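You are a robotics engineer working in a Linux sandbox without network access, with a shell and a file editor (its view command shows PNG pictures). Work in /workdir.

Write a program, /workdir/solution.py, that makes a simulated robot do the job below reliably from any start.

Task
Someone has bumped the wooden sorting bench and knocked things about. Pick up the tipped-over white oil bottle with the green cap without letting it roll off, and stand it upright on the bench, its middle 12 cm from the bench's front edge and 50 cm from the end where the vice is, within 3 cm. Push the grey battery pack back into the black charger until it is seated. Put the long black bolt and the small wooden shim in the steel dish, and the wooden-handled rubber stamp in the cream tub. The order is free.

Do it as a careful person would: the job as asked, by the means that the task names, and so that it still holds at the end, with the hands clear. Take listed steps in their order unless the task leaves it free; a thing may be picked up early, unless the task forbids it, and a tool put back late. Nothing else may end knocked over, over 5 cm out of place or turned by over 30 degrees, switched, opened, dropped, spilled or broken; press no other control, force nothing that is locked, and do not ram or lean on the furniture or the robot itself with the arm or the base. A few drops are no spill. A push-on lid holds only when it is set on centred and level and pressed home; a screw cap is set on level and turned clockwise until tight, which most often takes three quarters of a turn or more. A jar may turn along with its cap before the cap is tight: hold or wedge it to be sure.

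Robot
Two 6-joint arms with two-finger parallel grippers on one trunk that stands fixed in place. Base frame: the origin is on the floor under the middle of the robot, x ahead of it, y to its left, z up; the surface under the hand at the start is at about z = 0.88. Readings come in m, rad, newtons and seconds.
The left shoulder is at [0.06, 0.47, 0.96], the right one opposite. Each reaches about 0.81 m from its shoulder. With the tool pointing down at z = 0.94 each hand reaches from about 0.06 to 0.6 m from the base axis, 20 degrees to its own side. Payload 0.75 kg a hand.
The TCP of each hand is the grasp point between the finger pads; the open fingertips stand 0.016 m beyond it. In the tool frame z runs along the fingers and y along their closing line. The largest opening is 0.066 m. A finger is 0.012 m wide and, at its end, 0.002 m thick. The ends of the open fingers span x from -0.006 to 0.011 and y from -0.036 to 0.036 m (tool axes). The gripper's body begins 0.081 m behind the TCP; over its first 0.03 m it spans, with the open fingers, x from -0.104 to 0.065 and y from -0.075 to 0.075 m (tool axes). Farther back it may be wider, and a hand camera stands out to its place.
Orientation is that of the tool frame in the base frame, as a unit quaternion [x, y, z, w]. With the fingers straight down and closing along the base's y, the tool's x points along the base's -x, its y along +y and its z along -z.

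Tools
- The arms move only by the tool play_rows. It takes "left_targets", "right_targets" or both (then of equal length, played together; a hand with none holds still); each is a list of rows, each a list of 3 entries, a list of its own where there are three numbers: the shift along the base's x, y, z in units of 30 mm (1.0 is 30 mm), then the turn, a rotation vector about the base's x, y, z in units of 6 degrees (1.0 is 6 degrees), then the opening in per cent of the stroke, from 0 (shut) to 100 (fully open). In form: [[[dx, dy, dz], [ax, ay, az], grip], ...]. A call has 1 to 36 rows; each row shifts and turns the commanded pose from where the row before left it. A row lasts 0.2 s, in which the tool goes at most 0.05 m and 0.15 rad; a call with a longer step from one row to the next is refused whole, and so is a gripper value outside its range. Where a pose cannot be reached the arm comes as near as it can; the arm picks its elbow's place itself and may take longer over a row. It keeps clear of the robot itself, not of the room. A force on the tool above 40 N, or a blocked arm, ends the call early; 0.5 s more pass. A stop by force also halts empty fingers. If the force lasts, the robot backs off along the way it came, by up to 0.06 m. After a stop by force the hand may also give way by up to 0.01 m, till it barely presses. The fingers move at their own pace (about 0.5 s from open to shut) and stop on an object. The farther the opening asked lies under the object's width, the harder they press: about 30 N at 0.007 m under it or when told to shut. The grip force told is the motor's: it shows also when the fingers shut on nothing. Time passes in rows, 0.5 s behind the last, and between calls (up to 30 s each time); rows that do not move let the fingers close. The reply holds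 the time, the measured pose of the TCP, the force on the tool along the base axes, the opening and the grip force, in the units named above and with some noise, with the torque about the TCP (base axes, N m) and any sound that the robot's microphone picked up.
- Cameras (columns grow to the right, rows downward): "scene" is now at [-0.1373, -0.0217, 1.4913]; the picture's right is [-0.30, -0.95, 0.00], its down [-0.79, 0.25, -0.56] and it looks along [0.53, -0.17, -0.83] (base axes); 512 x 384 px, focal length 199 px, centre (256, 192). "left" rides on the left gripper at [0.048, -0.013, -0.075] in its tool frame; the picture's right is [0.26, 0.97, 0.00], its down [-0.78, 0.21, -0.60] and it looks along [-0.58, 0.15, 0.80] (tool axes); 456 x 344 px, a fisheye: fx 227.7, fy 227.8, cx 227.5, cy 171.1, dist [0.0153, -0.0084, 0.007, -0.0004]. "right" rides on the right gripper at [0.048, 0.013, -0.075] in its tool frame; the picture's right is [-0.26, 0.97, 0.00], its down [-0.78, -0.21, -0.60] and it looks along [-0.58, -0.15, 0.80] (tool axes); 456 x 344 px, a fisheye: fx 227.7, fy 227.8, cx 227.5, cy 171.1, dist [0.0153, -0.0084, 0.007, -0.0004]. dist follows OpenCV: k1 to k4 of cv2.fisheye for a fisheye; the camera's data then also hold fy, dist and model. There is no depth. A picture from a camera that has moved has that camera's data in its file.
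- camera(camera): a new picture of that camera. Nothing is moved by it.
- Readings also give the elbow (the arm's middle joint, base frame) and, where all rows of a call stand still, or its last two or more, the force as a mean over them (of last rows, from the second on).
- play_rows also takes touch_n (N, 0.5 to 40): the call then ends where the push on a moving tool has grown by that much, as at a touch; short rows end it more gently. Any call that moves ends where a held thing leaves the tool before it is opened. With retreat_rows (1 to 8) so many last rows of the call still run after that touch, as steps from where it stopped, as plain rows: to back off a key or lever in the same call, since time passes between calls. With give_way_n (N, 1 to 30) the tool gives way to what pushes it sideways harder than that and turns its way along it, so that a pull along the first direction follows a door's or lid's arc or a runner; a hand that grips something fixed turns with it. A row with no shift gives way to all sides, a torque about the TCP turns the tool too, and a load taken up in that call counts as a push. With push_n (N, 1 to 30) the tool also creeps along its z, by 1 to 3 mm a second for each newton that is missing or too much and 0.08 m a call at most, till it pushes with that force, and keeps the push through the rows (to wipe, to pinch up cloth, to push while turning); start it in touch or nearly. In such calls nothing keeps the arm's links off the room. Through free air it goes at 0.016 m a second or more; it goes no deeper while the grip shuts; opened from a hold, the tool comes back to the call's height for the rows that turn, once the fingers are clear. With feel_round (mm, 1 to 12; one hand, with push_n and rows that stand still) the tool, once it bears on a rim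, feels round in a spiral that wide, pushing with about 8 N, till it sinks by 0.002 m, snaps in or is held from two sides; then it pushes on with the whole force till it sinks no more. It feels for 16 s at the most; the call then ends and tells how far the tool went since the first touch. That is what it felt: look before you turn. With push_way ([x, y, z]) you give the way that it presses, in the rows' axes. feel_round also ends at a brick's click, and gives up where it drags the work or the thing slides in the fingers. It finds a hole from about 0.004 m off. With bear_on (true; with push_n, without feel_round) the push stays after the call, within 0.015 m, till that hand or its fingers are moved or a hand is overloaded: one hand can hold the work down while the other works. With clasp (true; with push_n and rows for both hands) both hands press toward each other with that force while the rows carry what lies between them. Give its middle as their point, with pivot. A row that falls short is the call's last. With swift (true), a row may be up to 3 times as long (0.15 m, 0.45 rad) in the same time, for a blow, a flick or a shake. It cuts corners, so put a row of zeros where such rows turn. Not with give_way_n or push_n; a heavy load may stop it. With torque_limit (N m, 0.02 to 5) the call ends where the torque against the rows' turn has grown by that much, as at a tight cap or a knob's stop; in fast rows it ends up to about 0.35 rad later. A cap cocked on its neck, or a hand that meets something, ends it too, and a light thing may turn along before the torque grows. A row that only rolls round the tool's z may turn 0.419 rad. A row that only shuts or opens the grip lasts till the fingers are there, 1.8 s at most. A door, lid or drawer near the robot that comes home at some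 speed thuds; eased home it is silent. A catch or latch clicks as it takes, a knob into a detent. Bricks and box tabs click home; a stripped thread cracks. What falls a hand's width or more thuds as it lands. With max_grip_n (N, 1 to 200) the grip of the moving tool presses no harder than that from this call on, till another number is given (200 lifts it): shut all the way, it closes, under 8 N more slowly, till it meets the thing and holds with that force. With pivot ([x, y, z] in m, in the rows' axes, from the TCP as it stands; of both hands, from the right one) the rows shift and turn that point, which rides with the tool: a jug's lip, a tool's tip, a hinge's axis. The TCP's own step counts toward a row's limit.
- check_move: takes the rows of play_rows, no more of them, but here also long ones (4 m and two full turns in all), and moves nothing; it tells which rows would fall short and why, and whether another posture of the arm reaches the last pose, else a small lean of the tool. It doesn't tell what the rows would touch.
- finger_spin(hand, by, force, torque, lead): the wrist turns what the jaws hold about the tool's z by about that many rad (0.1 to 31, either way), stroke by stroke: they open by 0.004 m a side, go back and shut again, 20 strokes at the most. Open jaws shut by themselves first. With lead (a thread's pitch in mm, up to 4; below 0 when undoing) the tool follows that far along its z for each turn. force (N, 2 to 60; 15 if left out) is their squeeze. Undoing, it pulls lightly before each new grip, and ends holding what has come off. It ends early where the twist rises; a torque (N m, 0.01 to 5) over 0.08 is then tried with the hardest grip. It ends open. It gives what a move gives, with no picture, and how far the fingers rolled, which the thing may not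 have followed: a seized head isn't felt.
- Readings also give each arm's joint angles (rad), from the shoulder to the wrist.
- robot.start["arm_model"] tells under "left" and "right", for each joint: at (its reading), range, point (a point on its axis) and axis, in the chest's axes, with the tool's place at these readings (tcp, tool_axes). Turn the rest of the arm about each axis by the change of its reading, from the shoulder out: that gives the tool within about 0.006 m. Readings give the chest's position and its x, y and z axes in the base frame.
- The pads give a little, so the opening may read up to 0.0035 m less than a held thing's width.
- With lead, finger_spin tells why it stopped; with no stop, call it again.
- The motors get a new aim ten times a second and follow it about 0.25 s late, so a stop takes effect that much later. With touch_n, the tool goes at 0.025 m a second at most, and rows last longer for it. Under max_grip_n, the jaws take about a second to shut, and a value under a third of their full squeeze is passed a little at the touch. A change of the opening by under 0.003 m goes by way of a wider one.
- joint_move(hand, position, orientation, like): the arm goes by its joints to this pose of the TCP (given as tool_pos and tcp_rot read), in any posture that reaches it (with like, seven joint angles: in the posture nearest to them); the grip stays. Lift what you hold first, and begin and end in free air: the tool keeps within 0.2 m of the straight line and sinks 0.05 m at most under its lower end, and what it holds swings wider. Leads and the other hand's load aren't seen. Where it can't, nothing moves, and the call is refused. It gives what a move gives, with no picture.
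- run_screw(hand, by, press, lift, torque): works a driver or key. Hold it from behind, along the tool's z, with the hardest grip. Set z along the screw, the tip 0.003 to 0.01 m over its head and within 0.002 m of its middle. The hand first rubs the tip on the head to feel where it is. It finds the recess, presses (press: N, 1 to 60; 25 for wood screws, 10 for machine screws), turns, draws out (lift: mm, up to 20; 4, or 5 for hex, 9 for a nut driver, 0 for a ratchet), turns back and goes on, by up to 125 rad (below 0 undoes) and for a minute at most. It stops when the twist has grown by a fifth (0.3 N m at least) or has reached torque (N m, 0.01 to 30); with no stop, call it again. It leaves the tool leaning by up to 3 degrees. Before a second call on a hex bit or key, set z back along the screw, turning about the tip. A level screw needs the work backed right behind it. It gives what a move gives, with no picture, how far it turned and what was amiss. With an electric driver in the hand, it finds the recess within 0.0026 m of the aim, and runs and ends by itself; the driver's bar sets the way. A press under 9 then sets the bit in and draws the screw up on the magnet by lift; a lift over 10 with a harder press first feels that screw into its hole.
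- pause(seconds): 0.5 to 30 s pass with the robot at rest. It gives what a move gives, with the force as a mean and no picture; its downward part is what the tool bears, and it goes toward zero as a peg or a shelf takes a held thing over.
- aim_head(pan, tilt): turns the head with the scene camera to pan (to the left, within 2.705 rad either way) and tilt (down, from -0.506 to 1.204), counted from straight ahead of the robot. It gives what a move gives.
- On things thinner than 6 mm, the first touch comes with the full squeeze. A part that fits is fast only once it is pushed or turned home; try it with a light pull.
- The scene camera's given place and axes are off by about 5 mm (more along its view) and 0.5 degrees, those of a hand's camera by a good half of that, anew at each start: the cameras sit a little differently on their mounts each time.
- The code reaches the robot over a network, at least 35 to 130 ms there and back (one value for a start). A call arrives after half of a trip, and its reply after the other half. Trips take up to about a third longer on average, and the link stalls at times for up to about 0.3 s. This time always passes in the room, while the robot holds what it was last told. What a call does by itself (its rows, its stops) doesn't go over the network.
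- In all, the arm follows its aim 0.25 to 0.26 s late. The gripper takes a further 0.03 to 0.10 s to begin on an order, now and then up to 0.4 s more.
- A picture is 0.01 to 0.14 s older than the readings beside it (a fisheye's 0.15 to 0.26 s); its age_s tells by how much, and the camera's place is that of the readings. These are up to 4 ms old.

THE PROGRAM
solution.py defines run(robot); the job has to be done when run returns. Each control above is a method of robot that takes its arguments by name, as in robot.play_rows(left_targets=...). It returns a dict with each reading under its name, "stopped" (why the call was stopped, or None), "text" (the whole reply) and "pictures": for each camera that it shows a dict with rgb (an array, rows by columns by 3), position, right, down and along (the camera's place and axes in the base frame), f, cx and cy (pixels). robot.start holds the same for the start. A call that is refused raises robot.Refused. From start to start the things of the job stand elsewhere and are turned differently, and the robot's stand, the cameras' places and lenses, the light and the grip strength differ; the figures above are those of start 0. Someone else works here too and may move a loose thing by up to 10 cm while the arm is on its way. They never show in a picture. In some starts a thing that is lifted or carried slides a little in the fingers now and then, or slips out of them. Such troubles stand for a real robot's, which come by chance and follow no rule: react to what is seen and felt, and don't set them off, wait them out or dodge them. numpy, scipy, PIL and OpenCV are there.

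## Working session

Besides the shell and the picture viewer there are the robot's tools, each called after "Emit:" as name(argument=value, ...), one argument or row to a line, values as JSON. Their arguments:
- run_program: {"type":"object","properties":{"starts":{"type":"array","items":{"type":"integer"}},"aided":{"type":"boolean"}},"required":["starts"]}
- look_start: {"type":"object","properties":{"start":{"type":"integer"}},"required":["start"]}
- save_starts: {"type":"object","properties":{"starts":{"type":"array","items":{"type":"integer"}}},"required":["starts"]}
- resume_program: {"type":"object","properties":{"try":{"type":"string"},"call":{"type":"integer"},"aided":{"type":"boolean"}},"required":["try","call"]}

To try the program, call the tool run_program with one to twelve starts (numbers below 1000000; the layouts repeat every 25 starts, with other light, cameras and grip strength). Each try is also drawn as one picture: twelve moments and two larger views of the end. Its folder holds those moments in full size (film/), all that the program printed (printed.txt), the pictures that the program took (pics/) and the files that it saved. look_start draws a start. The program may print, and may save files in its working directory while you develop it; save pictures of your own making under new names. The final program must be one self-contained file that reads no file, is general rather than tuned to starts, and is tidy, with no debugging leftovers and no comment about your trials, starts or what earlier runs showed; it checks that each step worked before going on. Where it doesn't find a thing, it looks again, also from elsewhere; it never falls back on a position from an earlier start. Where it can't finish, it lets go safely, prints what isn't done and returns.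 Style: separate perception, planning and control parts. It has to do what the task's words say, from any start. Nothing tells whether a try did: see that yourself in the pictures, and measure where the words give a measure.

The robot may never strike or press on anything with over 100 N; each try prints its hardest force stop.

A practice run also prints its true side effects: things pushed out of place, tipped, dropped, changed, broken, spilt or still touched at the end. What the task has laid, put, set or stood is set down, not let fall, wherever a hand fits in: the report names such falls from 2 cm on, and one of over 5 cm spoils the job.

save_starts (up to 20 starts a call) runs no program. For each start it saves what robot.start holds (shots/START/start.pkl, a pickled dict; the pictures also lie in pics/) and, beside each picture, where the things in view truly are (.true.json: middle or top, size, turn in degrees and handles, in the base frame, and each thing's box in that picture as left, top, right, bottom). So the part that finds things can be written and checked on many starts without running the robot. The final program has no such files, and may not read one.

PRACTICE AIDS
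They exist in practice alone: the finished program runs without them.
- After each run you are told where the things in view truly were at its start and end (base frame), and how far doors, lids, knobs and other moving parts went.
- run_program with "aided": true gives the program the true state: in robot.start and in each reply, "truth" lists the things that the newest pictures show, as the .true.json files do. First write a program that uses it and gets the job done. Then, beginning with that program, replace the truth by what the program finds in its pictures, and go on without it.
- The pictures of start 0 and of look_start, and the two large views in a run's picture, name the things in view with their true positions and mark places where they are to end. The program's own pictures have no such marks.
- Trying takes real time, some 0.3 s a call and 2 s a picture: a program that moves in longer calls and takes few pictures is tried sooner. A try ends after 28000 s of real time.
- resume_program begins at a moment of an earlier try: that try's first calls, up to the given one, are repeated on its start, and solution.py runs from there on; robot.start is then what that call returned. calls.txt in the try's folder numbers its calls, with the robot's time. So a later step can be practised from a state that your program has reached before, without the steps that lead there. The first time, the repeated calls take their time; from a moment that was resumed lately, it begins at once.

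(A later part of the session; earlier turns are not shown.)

```bash
cd /workdir; cat src/p2b_things.py src/p3c_track.py
```

```text
MODELS = {
    'bottle': Model(Solid((0, 0), [(19, 0, WHITE), (22.8, 2.5, WHITE), (22.8, 65.3, GREEN), (22.8, 75.1, WHITE),
                                   (22.8, 80.2, WHITE), (18, 88.7, WHITE), (8.7, 103.7, WHITE), (8.7, 107.8, GREEN),
                                   (11.7, 110.4, GREEN), (11.7, 126.1, GREEN)]),
                    rests=[(X, 0), (X, 90)], symmetry=0),
    'stamp': Model(Solid((27.3, 11.2), [(2.5, 0, ORANGE), (2.5, 16, ORANGE), (1, 17.5, ORANGE)]),
                   Solid((0, 0), [(8.6, 17, ORANGE), (6.9, 27, ORANGE), (7.5, 37, ORANGE), (12.4, 49, ORANGE),
                                  (15.6, 58, ORANGE), (15.4, 65, ORANGE), (11.2, 72, ORANGE), (5, 75.8, ORANGE)]),
                   rests=[(X, 0), (X, 88), (Y, 108)], symmetry=2),
    'shim': Model(Solid((58.4, 5.4), [(0.5, 0, OLIVE), (0.5, 19.6, OLIVE)]), rests=[(X, 0), (X, 90)], symmetry=2),
    'bolt': Model(Solid((0, 0), [(6, 0, BLACK), (6, 4.4, BLACK), (2.7, 4.4, BLACK), (2.7, 59.4, BLACK)]),
                  rests=[(X, 93.4)], symmetry=0),
    'battery': Model(Solid((10.9, 9.5), [(2.8, 0, BLACK), (2.8, 24, BLACK)]),
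                     Solid((6.9, 4.3), [(11.8, 23.8, BLACK), (15.9, 29.4, BLACK), (17.9, 38.6, GREY), (18.6, 45, GREY),
                                        (17.6, 50.1, GREY), (14, 52.2, PLATE)]),
                     rests=[(X, 0), (X, 180), (X, 75), (Y, 74)], symmetry=2),
    'charger': Model(Solid((32.8, 56), [(5.5, 0, SLATE), (6.5, 42.5, SLATE), (2.3, 47.2, SLATE)]),
                     marks=[patch((28.2, 12.1), (0, -40.3), 47.2, SLATE, BLUE),
                            patch((16, 14.1), (0, 20), 47.2, SLATE, BLACK)],
                     rests=[(X, 0), (Y, 91), (Y, -91)], wobble=0.08),
    'tub': Model(Solid((22.4, 27.4), [(14.1, 0, CREAM), (17.8, 7.5, CREAM), (19.8, 58.5, CREAM), (17.3, 58.5, CREAM),
                                      (15, 3, CREAM)]), symmetry=2),
    'dish': Model(Solid((0, 0), [(60, 0, OTHER), (66, 8, OTHER), (72.5, 38, OTHER), (74.5, 40.5, STEEL),
                                 (70.5, 40.5, STEEL), (63.5, 9, STEEL), (58, 3, STEEL)]), symmetry=0),
}
HOLDERS = ('dish', 'tub', 'charger')

# The battery's foot in the charger's frame when it is seated, and how deep the socket is.
SEAT, SOCKET_DEPTH = np.array([0, 20, 20.2]) * MM, 27 * MM

# What is built on the bench, in mm in the bench frame: x inward from the front edge, y along it from the vice's end.
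FITTINGS = [Shape(block(*bounds)) for bounds in [
    ((-10, 138), (-210, -50), (0, 25)),  # foot of the vice
    ((-90, 108), (-200, -60), (-40, 125)),  # vice
    ((460, 620), (-415, 0), (0, 320)),  # drawer cabinet
    ((515, 620), (-1500, -490), (0, 110)),  # cable trunking
    ((480, 520), (-625, -575), (15, 90)),  # the charger's plug
    ((208, 432), (-940, -760), (0, 20)),  # scale
    ((20, 175), (-1090, -965), (0, 20)),  # ink pad
    ((60, 620), (-1500, -1085), (0, 200)),  # motor test rig
    ((610, 680), (-1500, 400), (0, 700)),  # wall
]]


class World:
    """The bench, the poses of the things on it, and the last known middles of those that have gone missing."""

    def __init__(self, bench):
        self.bench = bench
        self.poses, self.lost = {}, {}

    def bodies(self, without=()):
        return [(shape, self.bench) for shape in FITTINGS] + \
               [(MODELS[name], place) for name, place in self.poses.items() if name not in without]

    def changed(self, name, place):
        """A copy in which a thing lies elsewhere, or is gone if place is None."""
        world = World(self.bench)
        world.poses = {other: known for other, known in {**self.poses, name: place}.items() if known is not None}
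        return world

    def middle(self, name):
        return apply(self.poses[name], MODELS[name].middle)

    def holds(self, holder, name):
        """Whether the middle or the foot of a thing lies within the outline of another one."""
        points = apply(inverse(self.poses[holder]) @ self.poses[name], [MODELS[name].middle, np.zeros(3)])
        walls = MODELS[holder].walls
        return (points @ walls[:, :3].T + walls[:, 3]).max(1).min() < -2 * MM

    def distance(self, points, without=(), within=0.035):
        """From each point to the nearest body; FAR where that is not within the given range."""
        flat = np.ascontiguousarray(points.reshape(-1, 3).T, np.float32)
        nearest = np.full(flat.shape[1], FAR, np.float32)
        for shape, place in self.bodies(without):
            middle, half = apply(place, shape.middle), np.abs(place[:3, :3]) @ shape.half + within
            near = np.flatnonzero(flat[Z] < middle[Z] + half[Z])
            for axis in (Y, X):
                near = near[np.abs(flat[axis, near] - middle[axis]) < half[axis]]
            if len(near):
                nearest[near] = np.minimum(nearest[near], shape.distance(apply(inverse(place), flat[:, near].T)))
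        return nearest.reshape(points.shape[:-1])

    def room(self, kin, q, gap, load=None, floor=0.0, stride=1):
        """The least free space round the arm in each posture.

        load is a carried thing's points in the tool frame. The bench counts as lying floor higher than it does
        for the fingers and the load, and at its true height for the rest. A stride makes the test rough and quick.
        """
        q = np.atleast_2d(q)
        if len(q) > 200:
            return np.concatenate([self.room(kin, part, gap, load, floor, stride)
                                   for part in np.array_split(q, len(q) // 200 + 1)])
        points, extra = Gripper.points(kin, gap)
        if load is not None:
            points, extra = np.vstack([points, load]), np.r_[extra, np.zeros(len(load))]
        points, extra = apply(kin.tool(q), points[::stride]), extra[::stride]
        above = points[..., Z] - BENCH_Z - np.where(extra > 0, max(floor, 0), floor)
        hand = (np.minimum(self.distance(points), above) - extra).min(1)
        centres, radii = kin.spine(q)
        return np.minimum(hand, (self.distance(centres, within=FAR) - radii).min(1))
def stiffness_of(*spreads):
    """For refine: how far a thing may be expected to lie from a pose, along x, y and z and about them."""
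    return np.diag(1 / np.array(spreads) ** 2)


LEVEL = stiffness_of(0.02, 0.02, 1e-4, 1e-3, 1e-3, 0.4)
LOOSE = stiffness_of(0.02, 0.02, 0.008, 0.25, 0.25, 0.4)
STEADY = stiffness_of(0.0005, 0.0004, 0.0005, 0.005, 0.005, 0.005)
SLIDING = stiffness_of(0.003, 0.0004, 0.003, 0.005, 0.005, 0.005)
SWINGING = stiffness_of(0.002, 0.0004, 0.002, 0.005, 0.1, 0.005)


def fit_held(held, view, others):
    """A held thing as a picture shows it if it has clearly slid or swung between the pads; otherwise as it was."""
    model, tool = MODELS[held.name], view.tool
    axes, down = np.kron(np.eye(2), tool[:3, :3]), unit(-tool[Z, :3] * [1, 0, 1])
    guesses = [(0, 0, STEADY)] + [(slide, 0, SLIDING) for slide in (0, 0.005, 0.01, 0.016)]
    guesses += [(slide, swing, SWINGING) for slide in (0, 0.008) for swing in (-0.25, 0, 0.25)]
    found = []
    for slide, swing, stiffness in guesses:
        seed = tool @ pose(turn(Y, swing), slide * down) @ held.place
        score, place = fitted(model, [seed], [view], others, axes @ stiffness @ axes.T, reaches=(5, 3, 2, 1.5))
        if place is not None:
            move = difference(inverse(tool) @ place @ inverse(held.place), np.eye(4))
            doubt = 6 * length(move[:3]) + (0.3 if model.slender else 1.0) * length(move[3:])
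            found.append((score - doubt - 0.03 * (stiffness is not STEADY), score, place))
    _, score, place = max(found, key=lambda fit: fit[0], default=(0, 0, None))
    if score > Tracker.LIKELY and model.apart(place, tool @ held.place) > 2.5 * MM:
        return replace(held, place=inverse(tool) @ place)
    return held


class Tracker:
    """Keeps the world's poses in step with the pictures, and notes what has gone missing.

    A thing that lies in another one is stowed: it is taken to move with its holder.
    """

    SURE, LIKELY, DOUBTFUL = 0.42, 0.34, 0.25
    WHOLE_BENCH = (0.0, -0.95), (0.48, -0.15)

    def __init__(self, world):
        self.world = world
        self.stowed = {}

    def note(self, name, place):
        world = self.world
        self.forget(name)
        world.poses[name] = place
        for other, (holder, relative) in self.stowed.items():
            if holder == name:
                world.poses[other] = place @ relative
        for holder in HOLDERS:
            if name not in HOLDERS and holder in world.poses and world.holds(holder, name):
                self.stowed[name] = holder, inverse(world.poses[holder]) @ place

    def forget(self, name):
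        for table in (self.world.poses, self.world.lost, self.stowed):
            table.pop(name, None)

    def lose(self, name, middle):
        self.forget(name)
        self.world.lost[name] = middle

    def search(self, views, around=None):
        """Seek the missing things, the large ones first: round a point, or on the whole bench."""
        world = self.world
        low, high = self.WHOLE_BENCH if around is None else apply(inverse(world.bench), around)[:2] + [[-0.15], [0.15]]
        search = Search(views, world.bench, np.maximum(low, [0, -1.1]), np.minimum(high, [0.52, 0]))
        for name in sorted(world.lost, key=lambda name: -MODELS[name].half.prod()):
            model = MODELS[name]

            def free(place):
                return (world.distance(apply(place, model.points)) < 3 * MM).mean() < 0.25

            seeds = search.seeds(model, 8, free)
            for stiffness in (model.unrest, LOOSE):
                score, place = identified(model, seeds, views, world.bodies(), stiffness, free)
                if score > self.SURE:
                    self.note(name, place)
                    break

    def confirm(self, name, views):
        """Refit a thing to views from several sides; if they, or the last of them, don't bear it out, it is missing."""
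        model, others, known = MODELS[name], self.world.bodies([name]), self.world.poses[name]
        if name in self.stowed:
            steps = np.vstack([np.zeros(6), np.eye(6)[:2] * 0.012, np.eye(6)[:3] * -0.012])
            score, place = identified(model, [nudged(known, step) for step in steps], views, others, LOOSE)
        else:
            score, place = identified(model, [known], views, others, model.unrest)
        if score > (self.LIKELY if name in self.stowed else self.SURE) and not self._absent(name, place, views[-1]):
            self.note(name, place)
        else:
            self.lose(name, self.world.middle(name))

    def watch(self, view, focus=None):
        """Refit the thing in focus to one view, and any other that it shows out of place."""
        for name in [name for name in self.world.poses if name not in self.stowed or name == focus]:
            model, others, known = MODELS[name], self.world.bodies([name]), self.world.poses[name]
            if name == focus or self._absent(name, known, view):
                score, place = fitted(model, [known], [view], others, LEVEL, reaches=(8, 5, 3, 2, 1.5))
                if score > self.SURE:
                    self.note(name, place)
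                elif score < self.DOUBTFUL and self._absent(name, known, view):
                    self.lose(name, self.world.middle(name))

    def _absent(self, name, place, view):
        model, others = MODELS[name], self.world.bodies([name])
        return sight_value(model, place, view, others) > 0.3 and agreement(model, place, [view], others) < self.DOUBTFUL
```

```bash
cd /workdir; cat src/p4a_paths.py src/p4b_grasps.py
```

```text
# ======================================================================================
# Planning
# ======================================================================================

EASY_REACH, LONGEST_REACH = 0.58, 0.603


def raised(kin, q, heights, way=UP):
    """The postures with the tool lifted by the given heights, and drawn in where the arm would have to stretch."""
    reach = np.maximum(length(kin.links(q + kin.error[:6])[1]), EASY_REACH)
    return kin.joints(shifted(kin.tool(q), np.asarray(heights)[..., None] * way), reach)


def route(world, kin, start, end, gap, load=None, floor=0.0, margin=0.02):
    """A path that rises, crosses just high enough to keep the margin, and sinks; and its least free space."""
    count = int(np.clip(np.abs(end - start).max() / 0.05, 3, 48))
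    line, heights = np.linspace(start, end, count), np.r_[np.arange(0, 0.1, 0.0125), np.arange(0.1, 0.27, 0.025)]
    need, best = np.zeros(count), np.full(count, -1.0)
    for height in heights:
        tight = np.flatnonzero(best < margin)
        if len(tight):
            q = raised(kin, line[tight], height)
            room = np.where(kin.freedom(q) > -0.08, world.room(kin, np.nan_to_num(q), gap, load, floor, 3), -1)
            better = room > best[tight] + 0.001
            need[tight[better]], best[tight[better]] = height, room[better]
    need = np.maximum(need, np.maximum(np.r_[need[1:], 0], np.r_[0, need[:-1]]))
    need = np.minimum(np.maximum.accumulate(need), np.maximum.accumulate(need[::-1])[::-1])
    path = np.vstack([raised(kin, start, np.linspace(0, need[0], 5)[1:-1]), raised(kin, line, need),
                      raised(kin, end, np.linspace(need[-1], 0, 5)[1:-1]), end])
    if np.isnan(path).any() or kin.freedom(path).min() < min(-0.08, kin.freedom(start)):
        return line, -1.0
    return path, world.room(kin, path[3:-4], gap, load, floor).min()


def seen_share(world, arm, q, points, without):
    """For each posture, the share of the points that the hand's camera would show."""
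    eyes, clear = arm.kin.camera(q), clear_pixels(arm.lens, arm.kin.lens(), arm.gap, arm.load)
    inside = sample(clear, arm.lens.pixels(apply(inverse(eyes), points))) > 0
    ways = unit(eyes[:, None, :3, 3] - points)
    sight = points[:, None] + ways[:, :, None] * np.arange(0.01, 0.14, 0.012)[:, None]
    return (inside & (world.distance(sight, without, 0.0).min(-1) > 0)).mean(1)


def lookouts(world, arm, points, name, count, floor, rng):
    """Postures from which the hand's camera sees the points of a thing well, each from another side."""
    kin, middle = arm.kin, points.mean(0)
    nearest = 0.11 + 0.8 * length(points - middle).max()
    heading, tilt, roll, ahead, far = rng.uniform([-1.3, -0.4, -0.5, 0.05, nearest], [1.3, 0.9, 0.5, 0.45, nearest + 0.17],
                                                  (2500, 5)).T
    R = attitude(kin.bearing(middle) + heading, tilt, roll)
    sight = far[:, None] * unit(np.c_[-ahead, 0.15 * ahead * kin.sign, np.ones(len(far))])
    q = kin.joints(pose(R, middle - (R @ (kin.lens()[:3, 3] + sight)[..., None])[..., 0]))
    q = q[(kin.freedom(q) > 0.05) & (q[:, 2] > 0.8)]
    q = q[kin.tool(q)[:, Z, 3] > BENCH_Z + floor + 0.03][:300]
    q = q[world.room(kin, q, arm.gap, arm.load, floor, 3) > 0.022] if len(q) else q
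    if not len(q):
        return []
    eyes = kin.camera(q)[:, :3, 3] - middle
    value = seen_share(world, arm, q, points, [name]) ** 2 / length(eyes) * np.minimum(1, unit(eyes)[:, Z] / 0.7)
    chosen = [arm.q]
    for _ in range(count):
        best = np.argmax(value * np.exp(-0.1 * np.abs(q - chosen[-1]).max(1)))
        chosen.append(q[best])
        value = value * (1 - 0.9 * np.exp(-(length(unit(eyes) - unit(eyes[best])) / 0.5) ** 2))
    return chosen[1:]


def survey_postures(world, arm, count, rng):
    """Postures high over one arm's half of the bench that show it and its edges, and that calibrate the arm."""
    kin, bench = arm.kin, world.bench
    first, last = (-0.62, -0.05) if kin.side == 'left' else (-0.95, -0.35)
    spots = apply(bench, rng.uniform([-0.02, first, 0.18], [0.28, last, 0.25], (1500, 3)))
    heading, tilt, roll = rng.uniform([-1.3, -0.6, -0.25], [1.3, 0.6, 0.25], (len(spots), 3)).T
    q = kin.joints(pose(attitude(kin.bearing(spots) + heading, tilt, roll), spots))
    q = q[(kin.freedom(q) > 0.08) & (q[:, 2] > 0.75)][:400]
    q = q[world.room(kin, q, MAX_GAP, floor=0.12, stride=3) > 0.025]
    eyes = kin.camera(q)
    clear = clear_pixels(arm.lens, kin.lens(), MAX_GAP)

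    def quality(x, y, z=0.0):
        local = apply(inverse(eyes), apply(bench, np.stack(np.broadcast_arrays(x, y, z), -1)))
        far = length(local)
        return sample(clear, arm.lens.pixels(local)) * np.minimum(1, (0.3 / far) ** 2) * (far < 0.55)

    inside = apply(inverse(bench), eyes[:, :3, 3])
    along, across = np.arange(first, min(last, -0.24), 0.04), np.arange(0.2, 0.44, 0.03)
    top = quality(*grid(np.arange(0.02, 0.48, 0.04), np.arange(first - 0.06, min(last + 0.1, -0.12), 0.04)), 0.02)
    front = np.minimum(quality(-0.03, along), quality(0.06, along)) * (inside[:, [X]] > 0.07)
    end = np.minimum(quality(across, -0.04), quality(across, 0.05)) * (inside[:, [Y]] < -0.04)
    seen = np.c_[top, front, end]
    worth = np.concatenate([np.full(part.shape[1], share / part.shape[1])
                            for part, share in ((top, 1.0), (front, 0.15), (end, 0.15))])
    slopes = np.stack([difference(kin.camera(q, kin.error + 1e-3 * e), eyes) for e in np.diag(kin.ERROR_SPREAD)], -1)
    slopes = slopes / 1e-3 / Calibration.PLAY[:, None]
    gains = np.swapaxes(slopes, 1, 2) @ slopes
    known, novel, chosen = np.eye(18), np.ones(len(q)), []
    for _ in range(count):
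        learnt = np.linalg.slogdet(known + gains)[1] - np.linalg.slogdet(known)[1]
        best = np.argmax((seen @ worth + 0.02 * learnt) * novel)
        chosen.append(q[best])
        worth, known = worth * (1 - 0.45 * seen[best]), known + gains[best]
        novel[length(inside - inside[best]) < 0.05] *= 0.5
    return sorted(chosen, key=lambda posture: -kin.sign * posture[0])
OPEN_MARGIN, RELEASE_MARGIN = 22 * MM, 12 * MM
HOVER = 0.06
YAWS, TILTS = np.radians(np.arange(0, 360, 15)), np.radians(np.arange(-55, 56, 5))
CONTAINER_FLOOR, LONGEST_FALL = 3 * MM, 26 * MM


@dataclass
class Pinch:
    """Where the pads may close on a thing, in mm.

    points are in the thing's frame, the best one first. The fingers close along its axis, or any way across its z
    if that is None, and that line may slope by lean. The fingertips stay at least tips above the bench.
    """
    points: list
    axis: int | None
    width: float
    lean: float = 0.12
    tips: float = 3.0


PINCHES = {
    'bottle': [Pinch([(0, 0, z) for z in (54, 46, 62, 70)], None, 45.6, lean=0.27)],
    'stamp': [Pinch([(0, 0, 60)], None, 31)],
    'shim': [Pinch([(x, y, z) for x in (0, -15, 15, -30, 30, -44, 44)], axis, width)
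             for axis, width, y, z in ((Y, 11.8, 0, 9.8), (Z, 19.6, 0, 9.8))],
    'bolt': [Pinch([(0, 0, z) for z in (24, 15, 33, 42)], X, 5.4, lean=0.3, tips=0.0)],
    'battery': [Pinch([(0, 0, 44)], X, 51), Pinch([(0, 0, 44)], Y, 45.8)],
    'charger': [Pinch([(x, y, 23.6) for y in (0, 14, -14)], Z, 47.5) for x in (29, -29)],
}


@dataclass
class Held:
    """A thing between the fingers: its pose in the tool frame and its width there."""
    name: str
    place: np.ndarray
    width: float

    @property
    def points(self):
        return apply(self.place, MODELS[self.name].points)


@dataclass
class Goals:
    """Poses that a thing may be left in and their costs.

    It comes from rise away, from above or else along an axis given in its own frame, and ends over a floor.
    """
    poses: np.ndarray
    costs: np.ndarray
    rise: float
    floor: float = 0.0
    axis: np.ndarray | None = None

    def way(self, place):
        return UP if self.axis is None else place[:3, :3] @ self.axis


@dataclass
class Plan:
    """An arm, the hold that it takes with fingers that come in at some opening, and the pose that the thing is to get."""
    cost: float
    kin: Kinematics
    held: Held
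    goal: np.ndarray
    opening: float = MAX_GAP


def tightness(room):
    """The cost of having little free space."""
    return np.where(room > -2 * MM, (np.maximum(9 * MM - room, 0) / (3.5 * MM)) ** 2, np.inf)


def strain(kin, tools):
    """Postures for tool poses, and what each costs: for leaning, for nearing a limit and for stretching."""
    q = kin.joints(tools)
    freedom, lean = kin.freedom(q), np.arccos(np.clip(-tools[..., Z, Z], -1, 1))
    cost = 0.8 * lean ** 2 + (np.maximum(0.15 - freedom, 0) / 0.12) ** 2 + (np.maximum(1 - q[..., 2], 0) / 0.27) ** 3
    return q, np.where((freedom > 0) & (lean < 1.05), cost, np.inf)


def passage(world, kin, q, gap, rise, way=UP, load=None):
    """The cost of the fingers' way to a posture, and of their load's where that has less room than at the end."""
    path = raised(kin, q, np.array([0, 0.2, 0.45, 0.7, 1]) * rise, way)
    if kin.freedom(path).min() < -0.04:
        return np.inf
    cost = tightness(world.room(kin, path, gap, floor=-FAR).min())
    if load is not None:
        room = np.minimum(world.distance(apply(kin.tool(path), load)).min(1), 5 * MM)
        cost += ((room[0] - room.min()) / (2.5 * MM)) ** 2 * (room[0] > 0)
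    return cost


def grasps(place, pinch):
    """Tool poses for a pinch on a thing that lies at place, and what each costs for being off the best point."""
    R, points = place[:3, :3], np.array(pinch.points) * MM
    ways = (R @ turn(Z, YAWS))[..., X] if pinch.axis is None else R[:, pinch.axis] * [[1], [-1]]
    ways = ways[np.abs(ways[:, Z]) < pinch.lean]
    i, j, tilt = grid(np.arange(len(ways)), np.arange(len(points)), TILTS)
    down = unit(ways[i] * ways[i, Z:] - UP)
    along = down * np.cos(tilt)[:, None] + np.cross(ways[i], down) * np.sin(tilt)[:, None]
    axes = np.stack([np.cross(ways[i], along), ways[i], along], -1)
    tools = pose(axes, apply(place, points[j]) - axes @ Gripper.PAD)
    lift = np.maximum(BENCH_Z + pinch.tips * MM - Gripper.lowest(tools, pinch.width * MM + OPEN_MARGIN), 0)
    costs = (length(points[j] - points[0]) / 0.045) ** 2 + 6 * ways[i, Z] ** 2 + (lift / 0.015) ** 2
    return shifted(tools, lift[:, None] * UP), costs


def endings(kin, holds, width, goals):
    """Postures and costs, without regard to obstacles, for each hold and each goal."""
    tools = goals.poses @ inverse(holds)[..., None, :, :]
    q, costs = strain(kin, tools)
    clear = Gripper.lowest(tools, width + RELEASE_MARGIN) > BENCH_Z + goals.floor - 2 * MM
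    return q, np.where(clear, costs + goals.costs, np.inf)


def plan_release(world, kin, held, goals, bound=np.inf, near=None):
    """The cheapest way to leave a held thing at one of the goals, at a cost under the bound; near prefers a posture."""
    q, costs = endings(kin, held.place, held.width, goals)
    if near is not None:
        costs = costs + np.nan_to_num(np.minimum(6 * length(q - near), 1 + 0.1 * length(q - near)))
    order = np.argsort(costs)[:min(600, (costs < bound).sum())]
    gap, best = held.width + RELEASE_MARGIN, None
    for batch in np.array_split(order, len(order) // 60 + 1):
        if not len(batch) or costs[batch[0]] >= bound:
            break
        rough = costs[batch] + tightness(world.room(kin, q[batch], gap, floor=-FAR, stride=5))
        for i, least in sorted(zip(batch, rough), key=lambda pair: pair[1])[:8]:
            way = goals.way(goals.poses[i])
            cost = costs[i] + passage(world, kin, q[i], gap, goals.rise, way, held.points) if least < bound else np.inf
            if cost < bound:
                best, bound = Plan(cost, kin, held, goals.poses[i]), cost - 0.1
    return best


def options(kin, name, place, goals):
    """Every (least cost, cost at the grasp, posture, hold) that the arm can reach at both ends, cheapest first."""
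    some = np.argsort(goals.costs + np.random.default_rng(0).exponential(1.0, len(goals.costs)))[:500]
    sparse, found = replace(goals, poses=goals.poses[some], costs=goals.costs[some]), []
    for pinch in PINCHES[name]:
        tools, costs = grasps(place, pinch)
        q, effort = strain(kin, tools)
        keep = np.isfinite(effort)
        q, costs, holds = q[keep], (costs + effort)[keep], inverse(tools[keep]) @ place
        ends = endings(kin, holds, pinch.width * MM, sparse)[1].min(1, initial=np.inf)
        found += [(costs[i] + ends[i], costs[i], q[i], Held(name, holds[i], pinch.width * MM))
                  for i in np.flatnonzero(np.isfinite(ends))]
    return sorted(found, key=lambda option: option[0])


def plan_transfer(world, arms, name, goals, bound=np.inf):
    """The cheapest way for one of the arms to take a thing to one of the goals, or None."""
    best, emptied = None, world.changed(name, None)
    for kin in arms:
        tried = 0
        for least, cost, q, held in options(kin, name, world.poses[name], goals):
            if least >= bound or tried == 40:
                break
            openings = np.minimum(held.width + np.array([OPEN_MARGIN, RELEASE_MARGIN]), MAX_GAP)
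            tight, opening = min((passage(world, kin, q, gap, HOVER), gap) for gap in openings)
            if least + tight < bound:
                tried += 1
                plan = plan_release(emptied, kin, held, goals, bound - cost - tight)
                if plan:
                    best = replace(plan, cost=plan.cost + cost + tight, opening=opening)
                    bound = best.cost - 0.1
    return best


def spots(world, name, rests, centres, costs, wanted, floor=0.0, drops=(0,), pitches=(0,)):
    """Goals for setting a thing down over any of the centres, in any turn, with the wanted room beside it.

    It may be let go from the given drops (mm), and with one end raised by the given pitches (degrees).
    """
    model, found = MODELS[name], []
    i, yaw, drop = grid(np.arange(len(centres)), YAWS, np.array(drops) * MM)
    places = pose(turn(Z, yaw), np.c_[centres[i, :2], BENCH_Z + floor + drop])
    for rest, pitch in itertools.product(rests, np.radians(pitches)):
        pitched = model.resting(turn(np.argmin(np.abs(rest[:2, :3]) @ model.half), pitch) @ rest[:3, :3])
        fall = drop + (apply(pitched, model.middle) - apply(rest, model.middle))[Z]
        poses = (places @ pitched)[fall < LONGEST_FALL]
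        room = world.distance(apply(poses, thinned(model.points, 8 * MM)), [name]).min(1)
        cost = (costs[i] + fall / 0.012 + np.maximum(fall - 0.016, 0) / 0.002)[fall < LONGEST_FALL]
        found.append((poses[room > 0.5 * MM], (cost + 3 * np.maximum(1 - room / wanted, 0) ** 2)[room > 0.5 * MM]))
    return Goals(*map(np.concatenate, zip(*found)), 0.03, floor)


def disc(radius, spacing):
    """Level offsets on a grid, within a radius."""
    steps = np.arange(-(radius // spacing), radius // spacing + 1) * spacing
    offsets = np.c_[(*grid(steps, steps), np.zeros(len(steps) ** 2))]
    return offsets[length(offsets) <= radius + 1e-9]


def goals_inside(world, name, container):
    model, vessel = MODELS[name], MODELS[container]
    radius = max(vessel.half[:2].min() - model.half.max() - 0.008, 0.005)
    offsets = disc(radius, max(radius / 3.2, 0.004))
    goals = spots(world, name, model.rests if model.slender else model.rests[:1], world.middle(container) + offsets,
                  0.3 * (length(offsets) / radius) ** 2, 0.004, CONTAINER_FLOOR, (0, 4, 9, 15, 21),
                  np.array([0, -1, 1, -2, 2]) * 0.4 / model.half.max() if model.slender else (0,))
    return replace(goals, rise=2 * vessel.half[Z] + 0.017)


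def goals_standing(world, name, point):
    offsets = disc(0.02, 0.005)
    return spots(world, name, MODELS[name].rests[:1], point + offsets, (length(offsets) / 0.008) ** 2, 0.012)


def goals_seated(world, name, charger):
    poses = world.poses[charger] @ pose(turn(Z, np.array([0, np.pi])), SEAT)
    return Goals(poses, np.zeros(2), SOCKET_DEPTH + 0.02, axis=UP)


def goals_righted(world, name, place):
    """Goals for a box that lies on its side: near by, on its lower edge, and leaning so that it settles on its base."""
    model, offsets = MODELS[name], disc(0.09, 0.01)
    flat = spots(world, name, model.rests[:1], apply(place, model.middle) + offsets, (length(offsets) / 0.045) ** 4, 0.012)
    turned = np.arccos(np.clip(flat.poses[:, :3, Y] @ place[:3, Y], -1, 1))
    side, leans = np.sign(place[Z, X]), np.radians([30, 36, 42])
    edge = pose(p=[-side * model.half[X], 0, 0])
    poses = flat.poses[turned < 1.3, None] @ edge @ pose(turn(Y, -side * leans)) @ inverse(edge)
    costs = (flat.costs + (turned / 0.5) ** 2)[turned < 1.3, None] + 2 * (leans - leans[0])
    clear = world.distance(apply(poses, thinned(model.points, 8 * MM)), [name]).min(-1) > 4 * MM
    return Goals(poses[clear], costs[clear], 0.04, axis=np.array([side, 0, 0]))


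def goals_free(world, name, point):
    """Goals on the open bench, cheaper near a point."""
    centres = apply(world.bench, np.c_[(*grid(np.arange(0.08, 0.42, 0.035), np.arange(-0.8, -0.24, 0.04), [0.0]),)])
    rests = MODELS[name].rests
    return spots(world, name, rests[:1] if name == 'bottle' else rests, centres, length((centres - point)[:, :2]) / 0.2,
                 0.035)


def plan_relay(world, arms, name, goals, bound, rng):
    """A transfer to a spot on the bench from which a second one reaches the goals; its cost is that of both."""
    free = goals_free(world, name, (world.middle(name) + goals.poses[0, :3, 3]) / 2)
    ranked = []
    for i in np.argsort(free.costs + rng.exponential(1.5, len(free.costs)))[:60]:
        stop = replace(free, poses=free.poses[[i]], costs=free.costs[[i]])
        least = min([option[0] for kin in arms for option in options(kin, name, world.poses[name], stop)], default=np.inf)
        if least < bound:
            least += min([option[0] for kin in arms for option in options(kin, name, free.poses[i], goals)], default=np.inf)
        ranked.append((least, stop))
    best = None
    for least, stop in sorted(ranked, key=lambda pair: pair[0])[:8]:
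        first = plan_transfer(world, arms, name, stop, bound) if least < bound else None
        second = first and plan_transfer(world.changed(name, stop.poses[0]), arms, name, goals, bound - first.cost)
        if second:
            best = replace(first, cost=first.cost + second.cost)
            bound = best.cost - 0.3
    return best


def goals_near(world, name, place):
    """Goals at and close beside a resting pose."""
    offsets = disc(0.04, 0.02)
    rest = MODELS[name].resting(place[:3, :3])
    goals = spots(world, name, [rest], apply(place, MODELS[name].middle) + offsets, length(offsets) / 0.02, 0.03)
    return replace(goals, costs=goals.costs + 4 * length(difference(goals.poses, place)[:, 3:]))


def tight_only(world, plan):
    """Whether a plan's grasp has room enough, so that clearing other things away would not make it better."""
    q = plan.kin.joints(world.poses[plan.held.name] @ inverse(plan.held.place))
    return plan.cost < 10 and passage(world, plan.kin, q, plan.opening, HOVER) < 1
```

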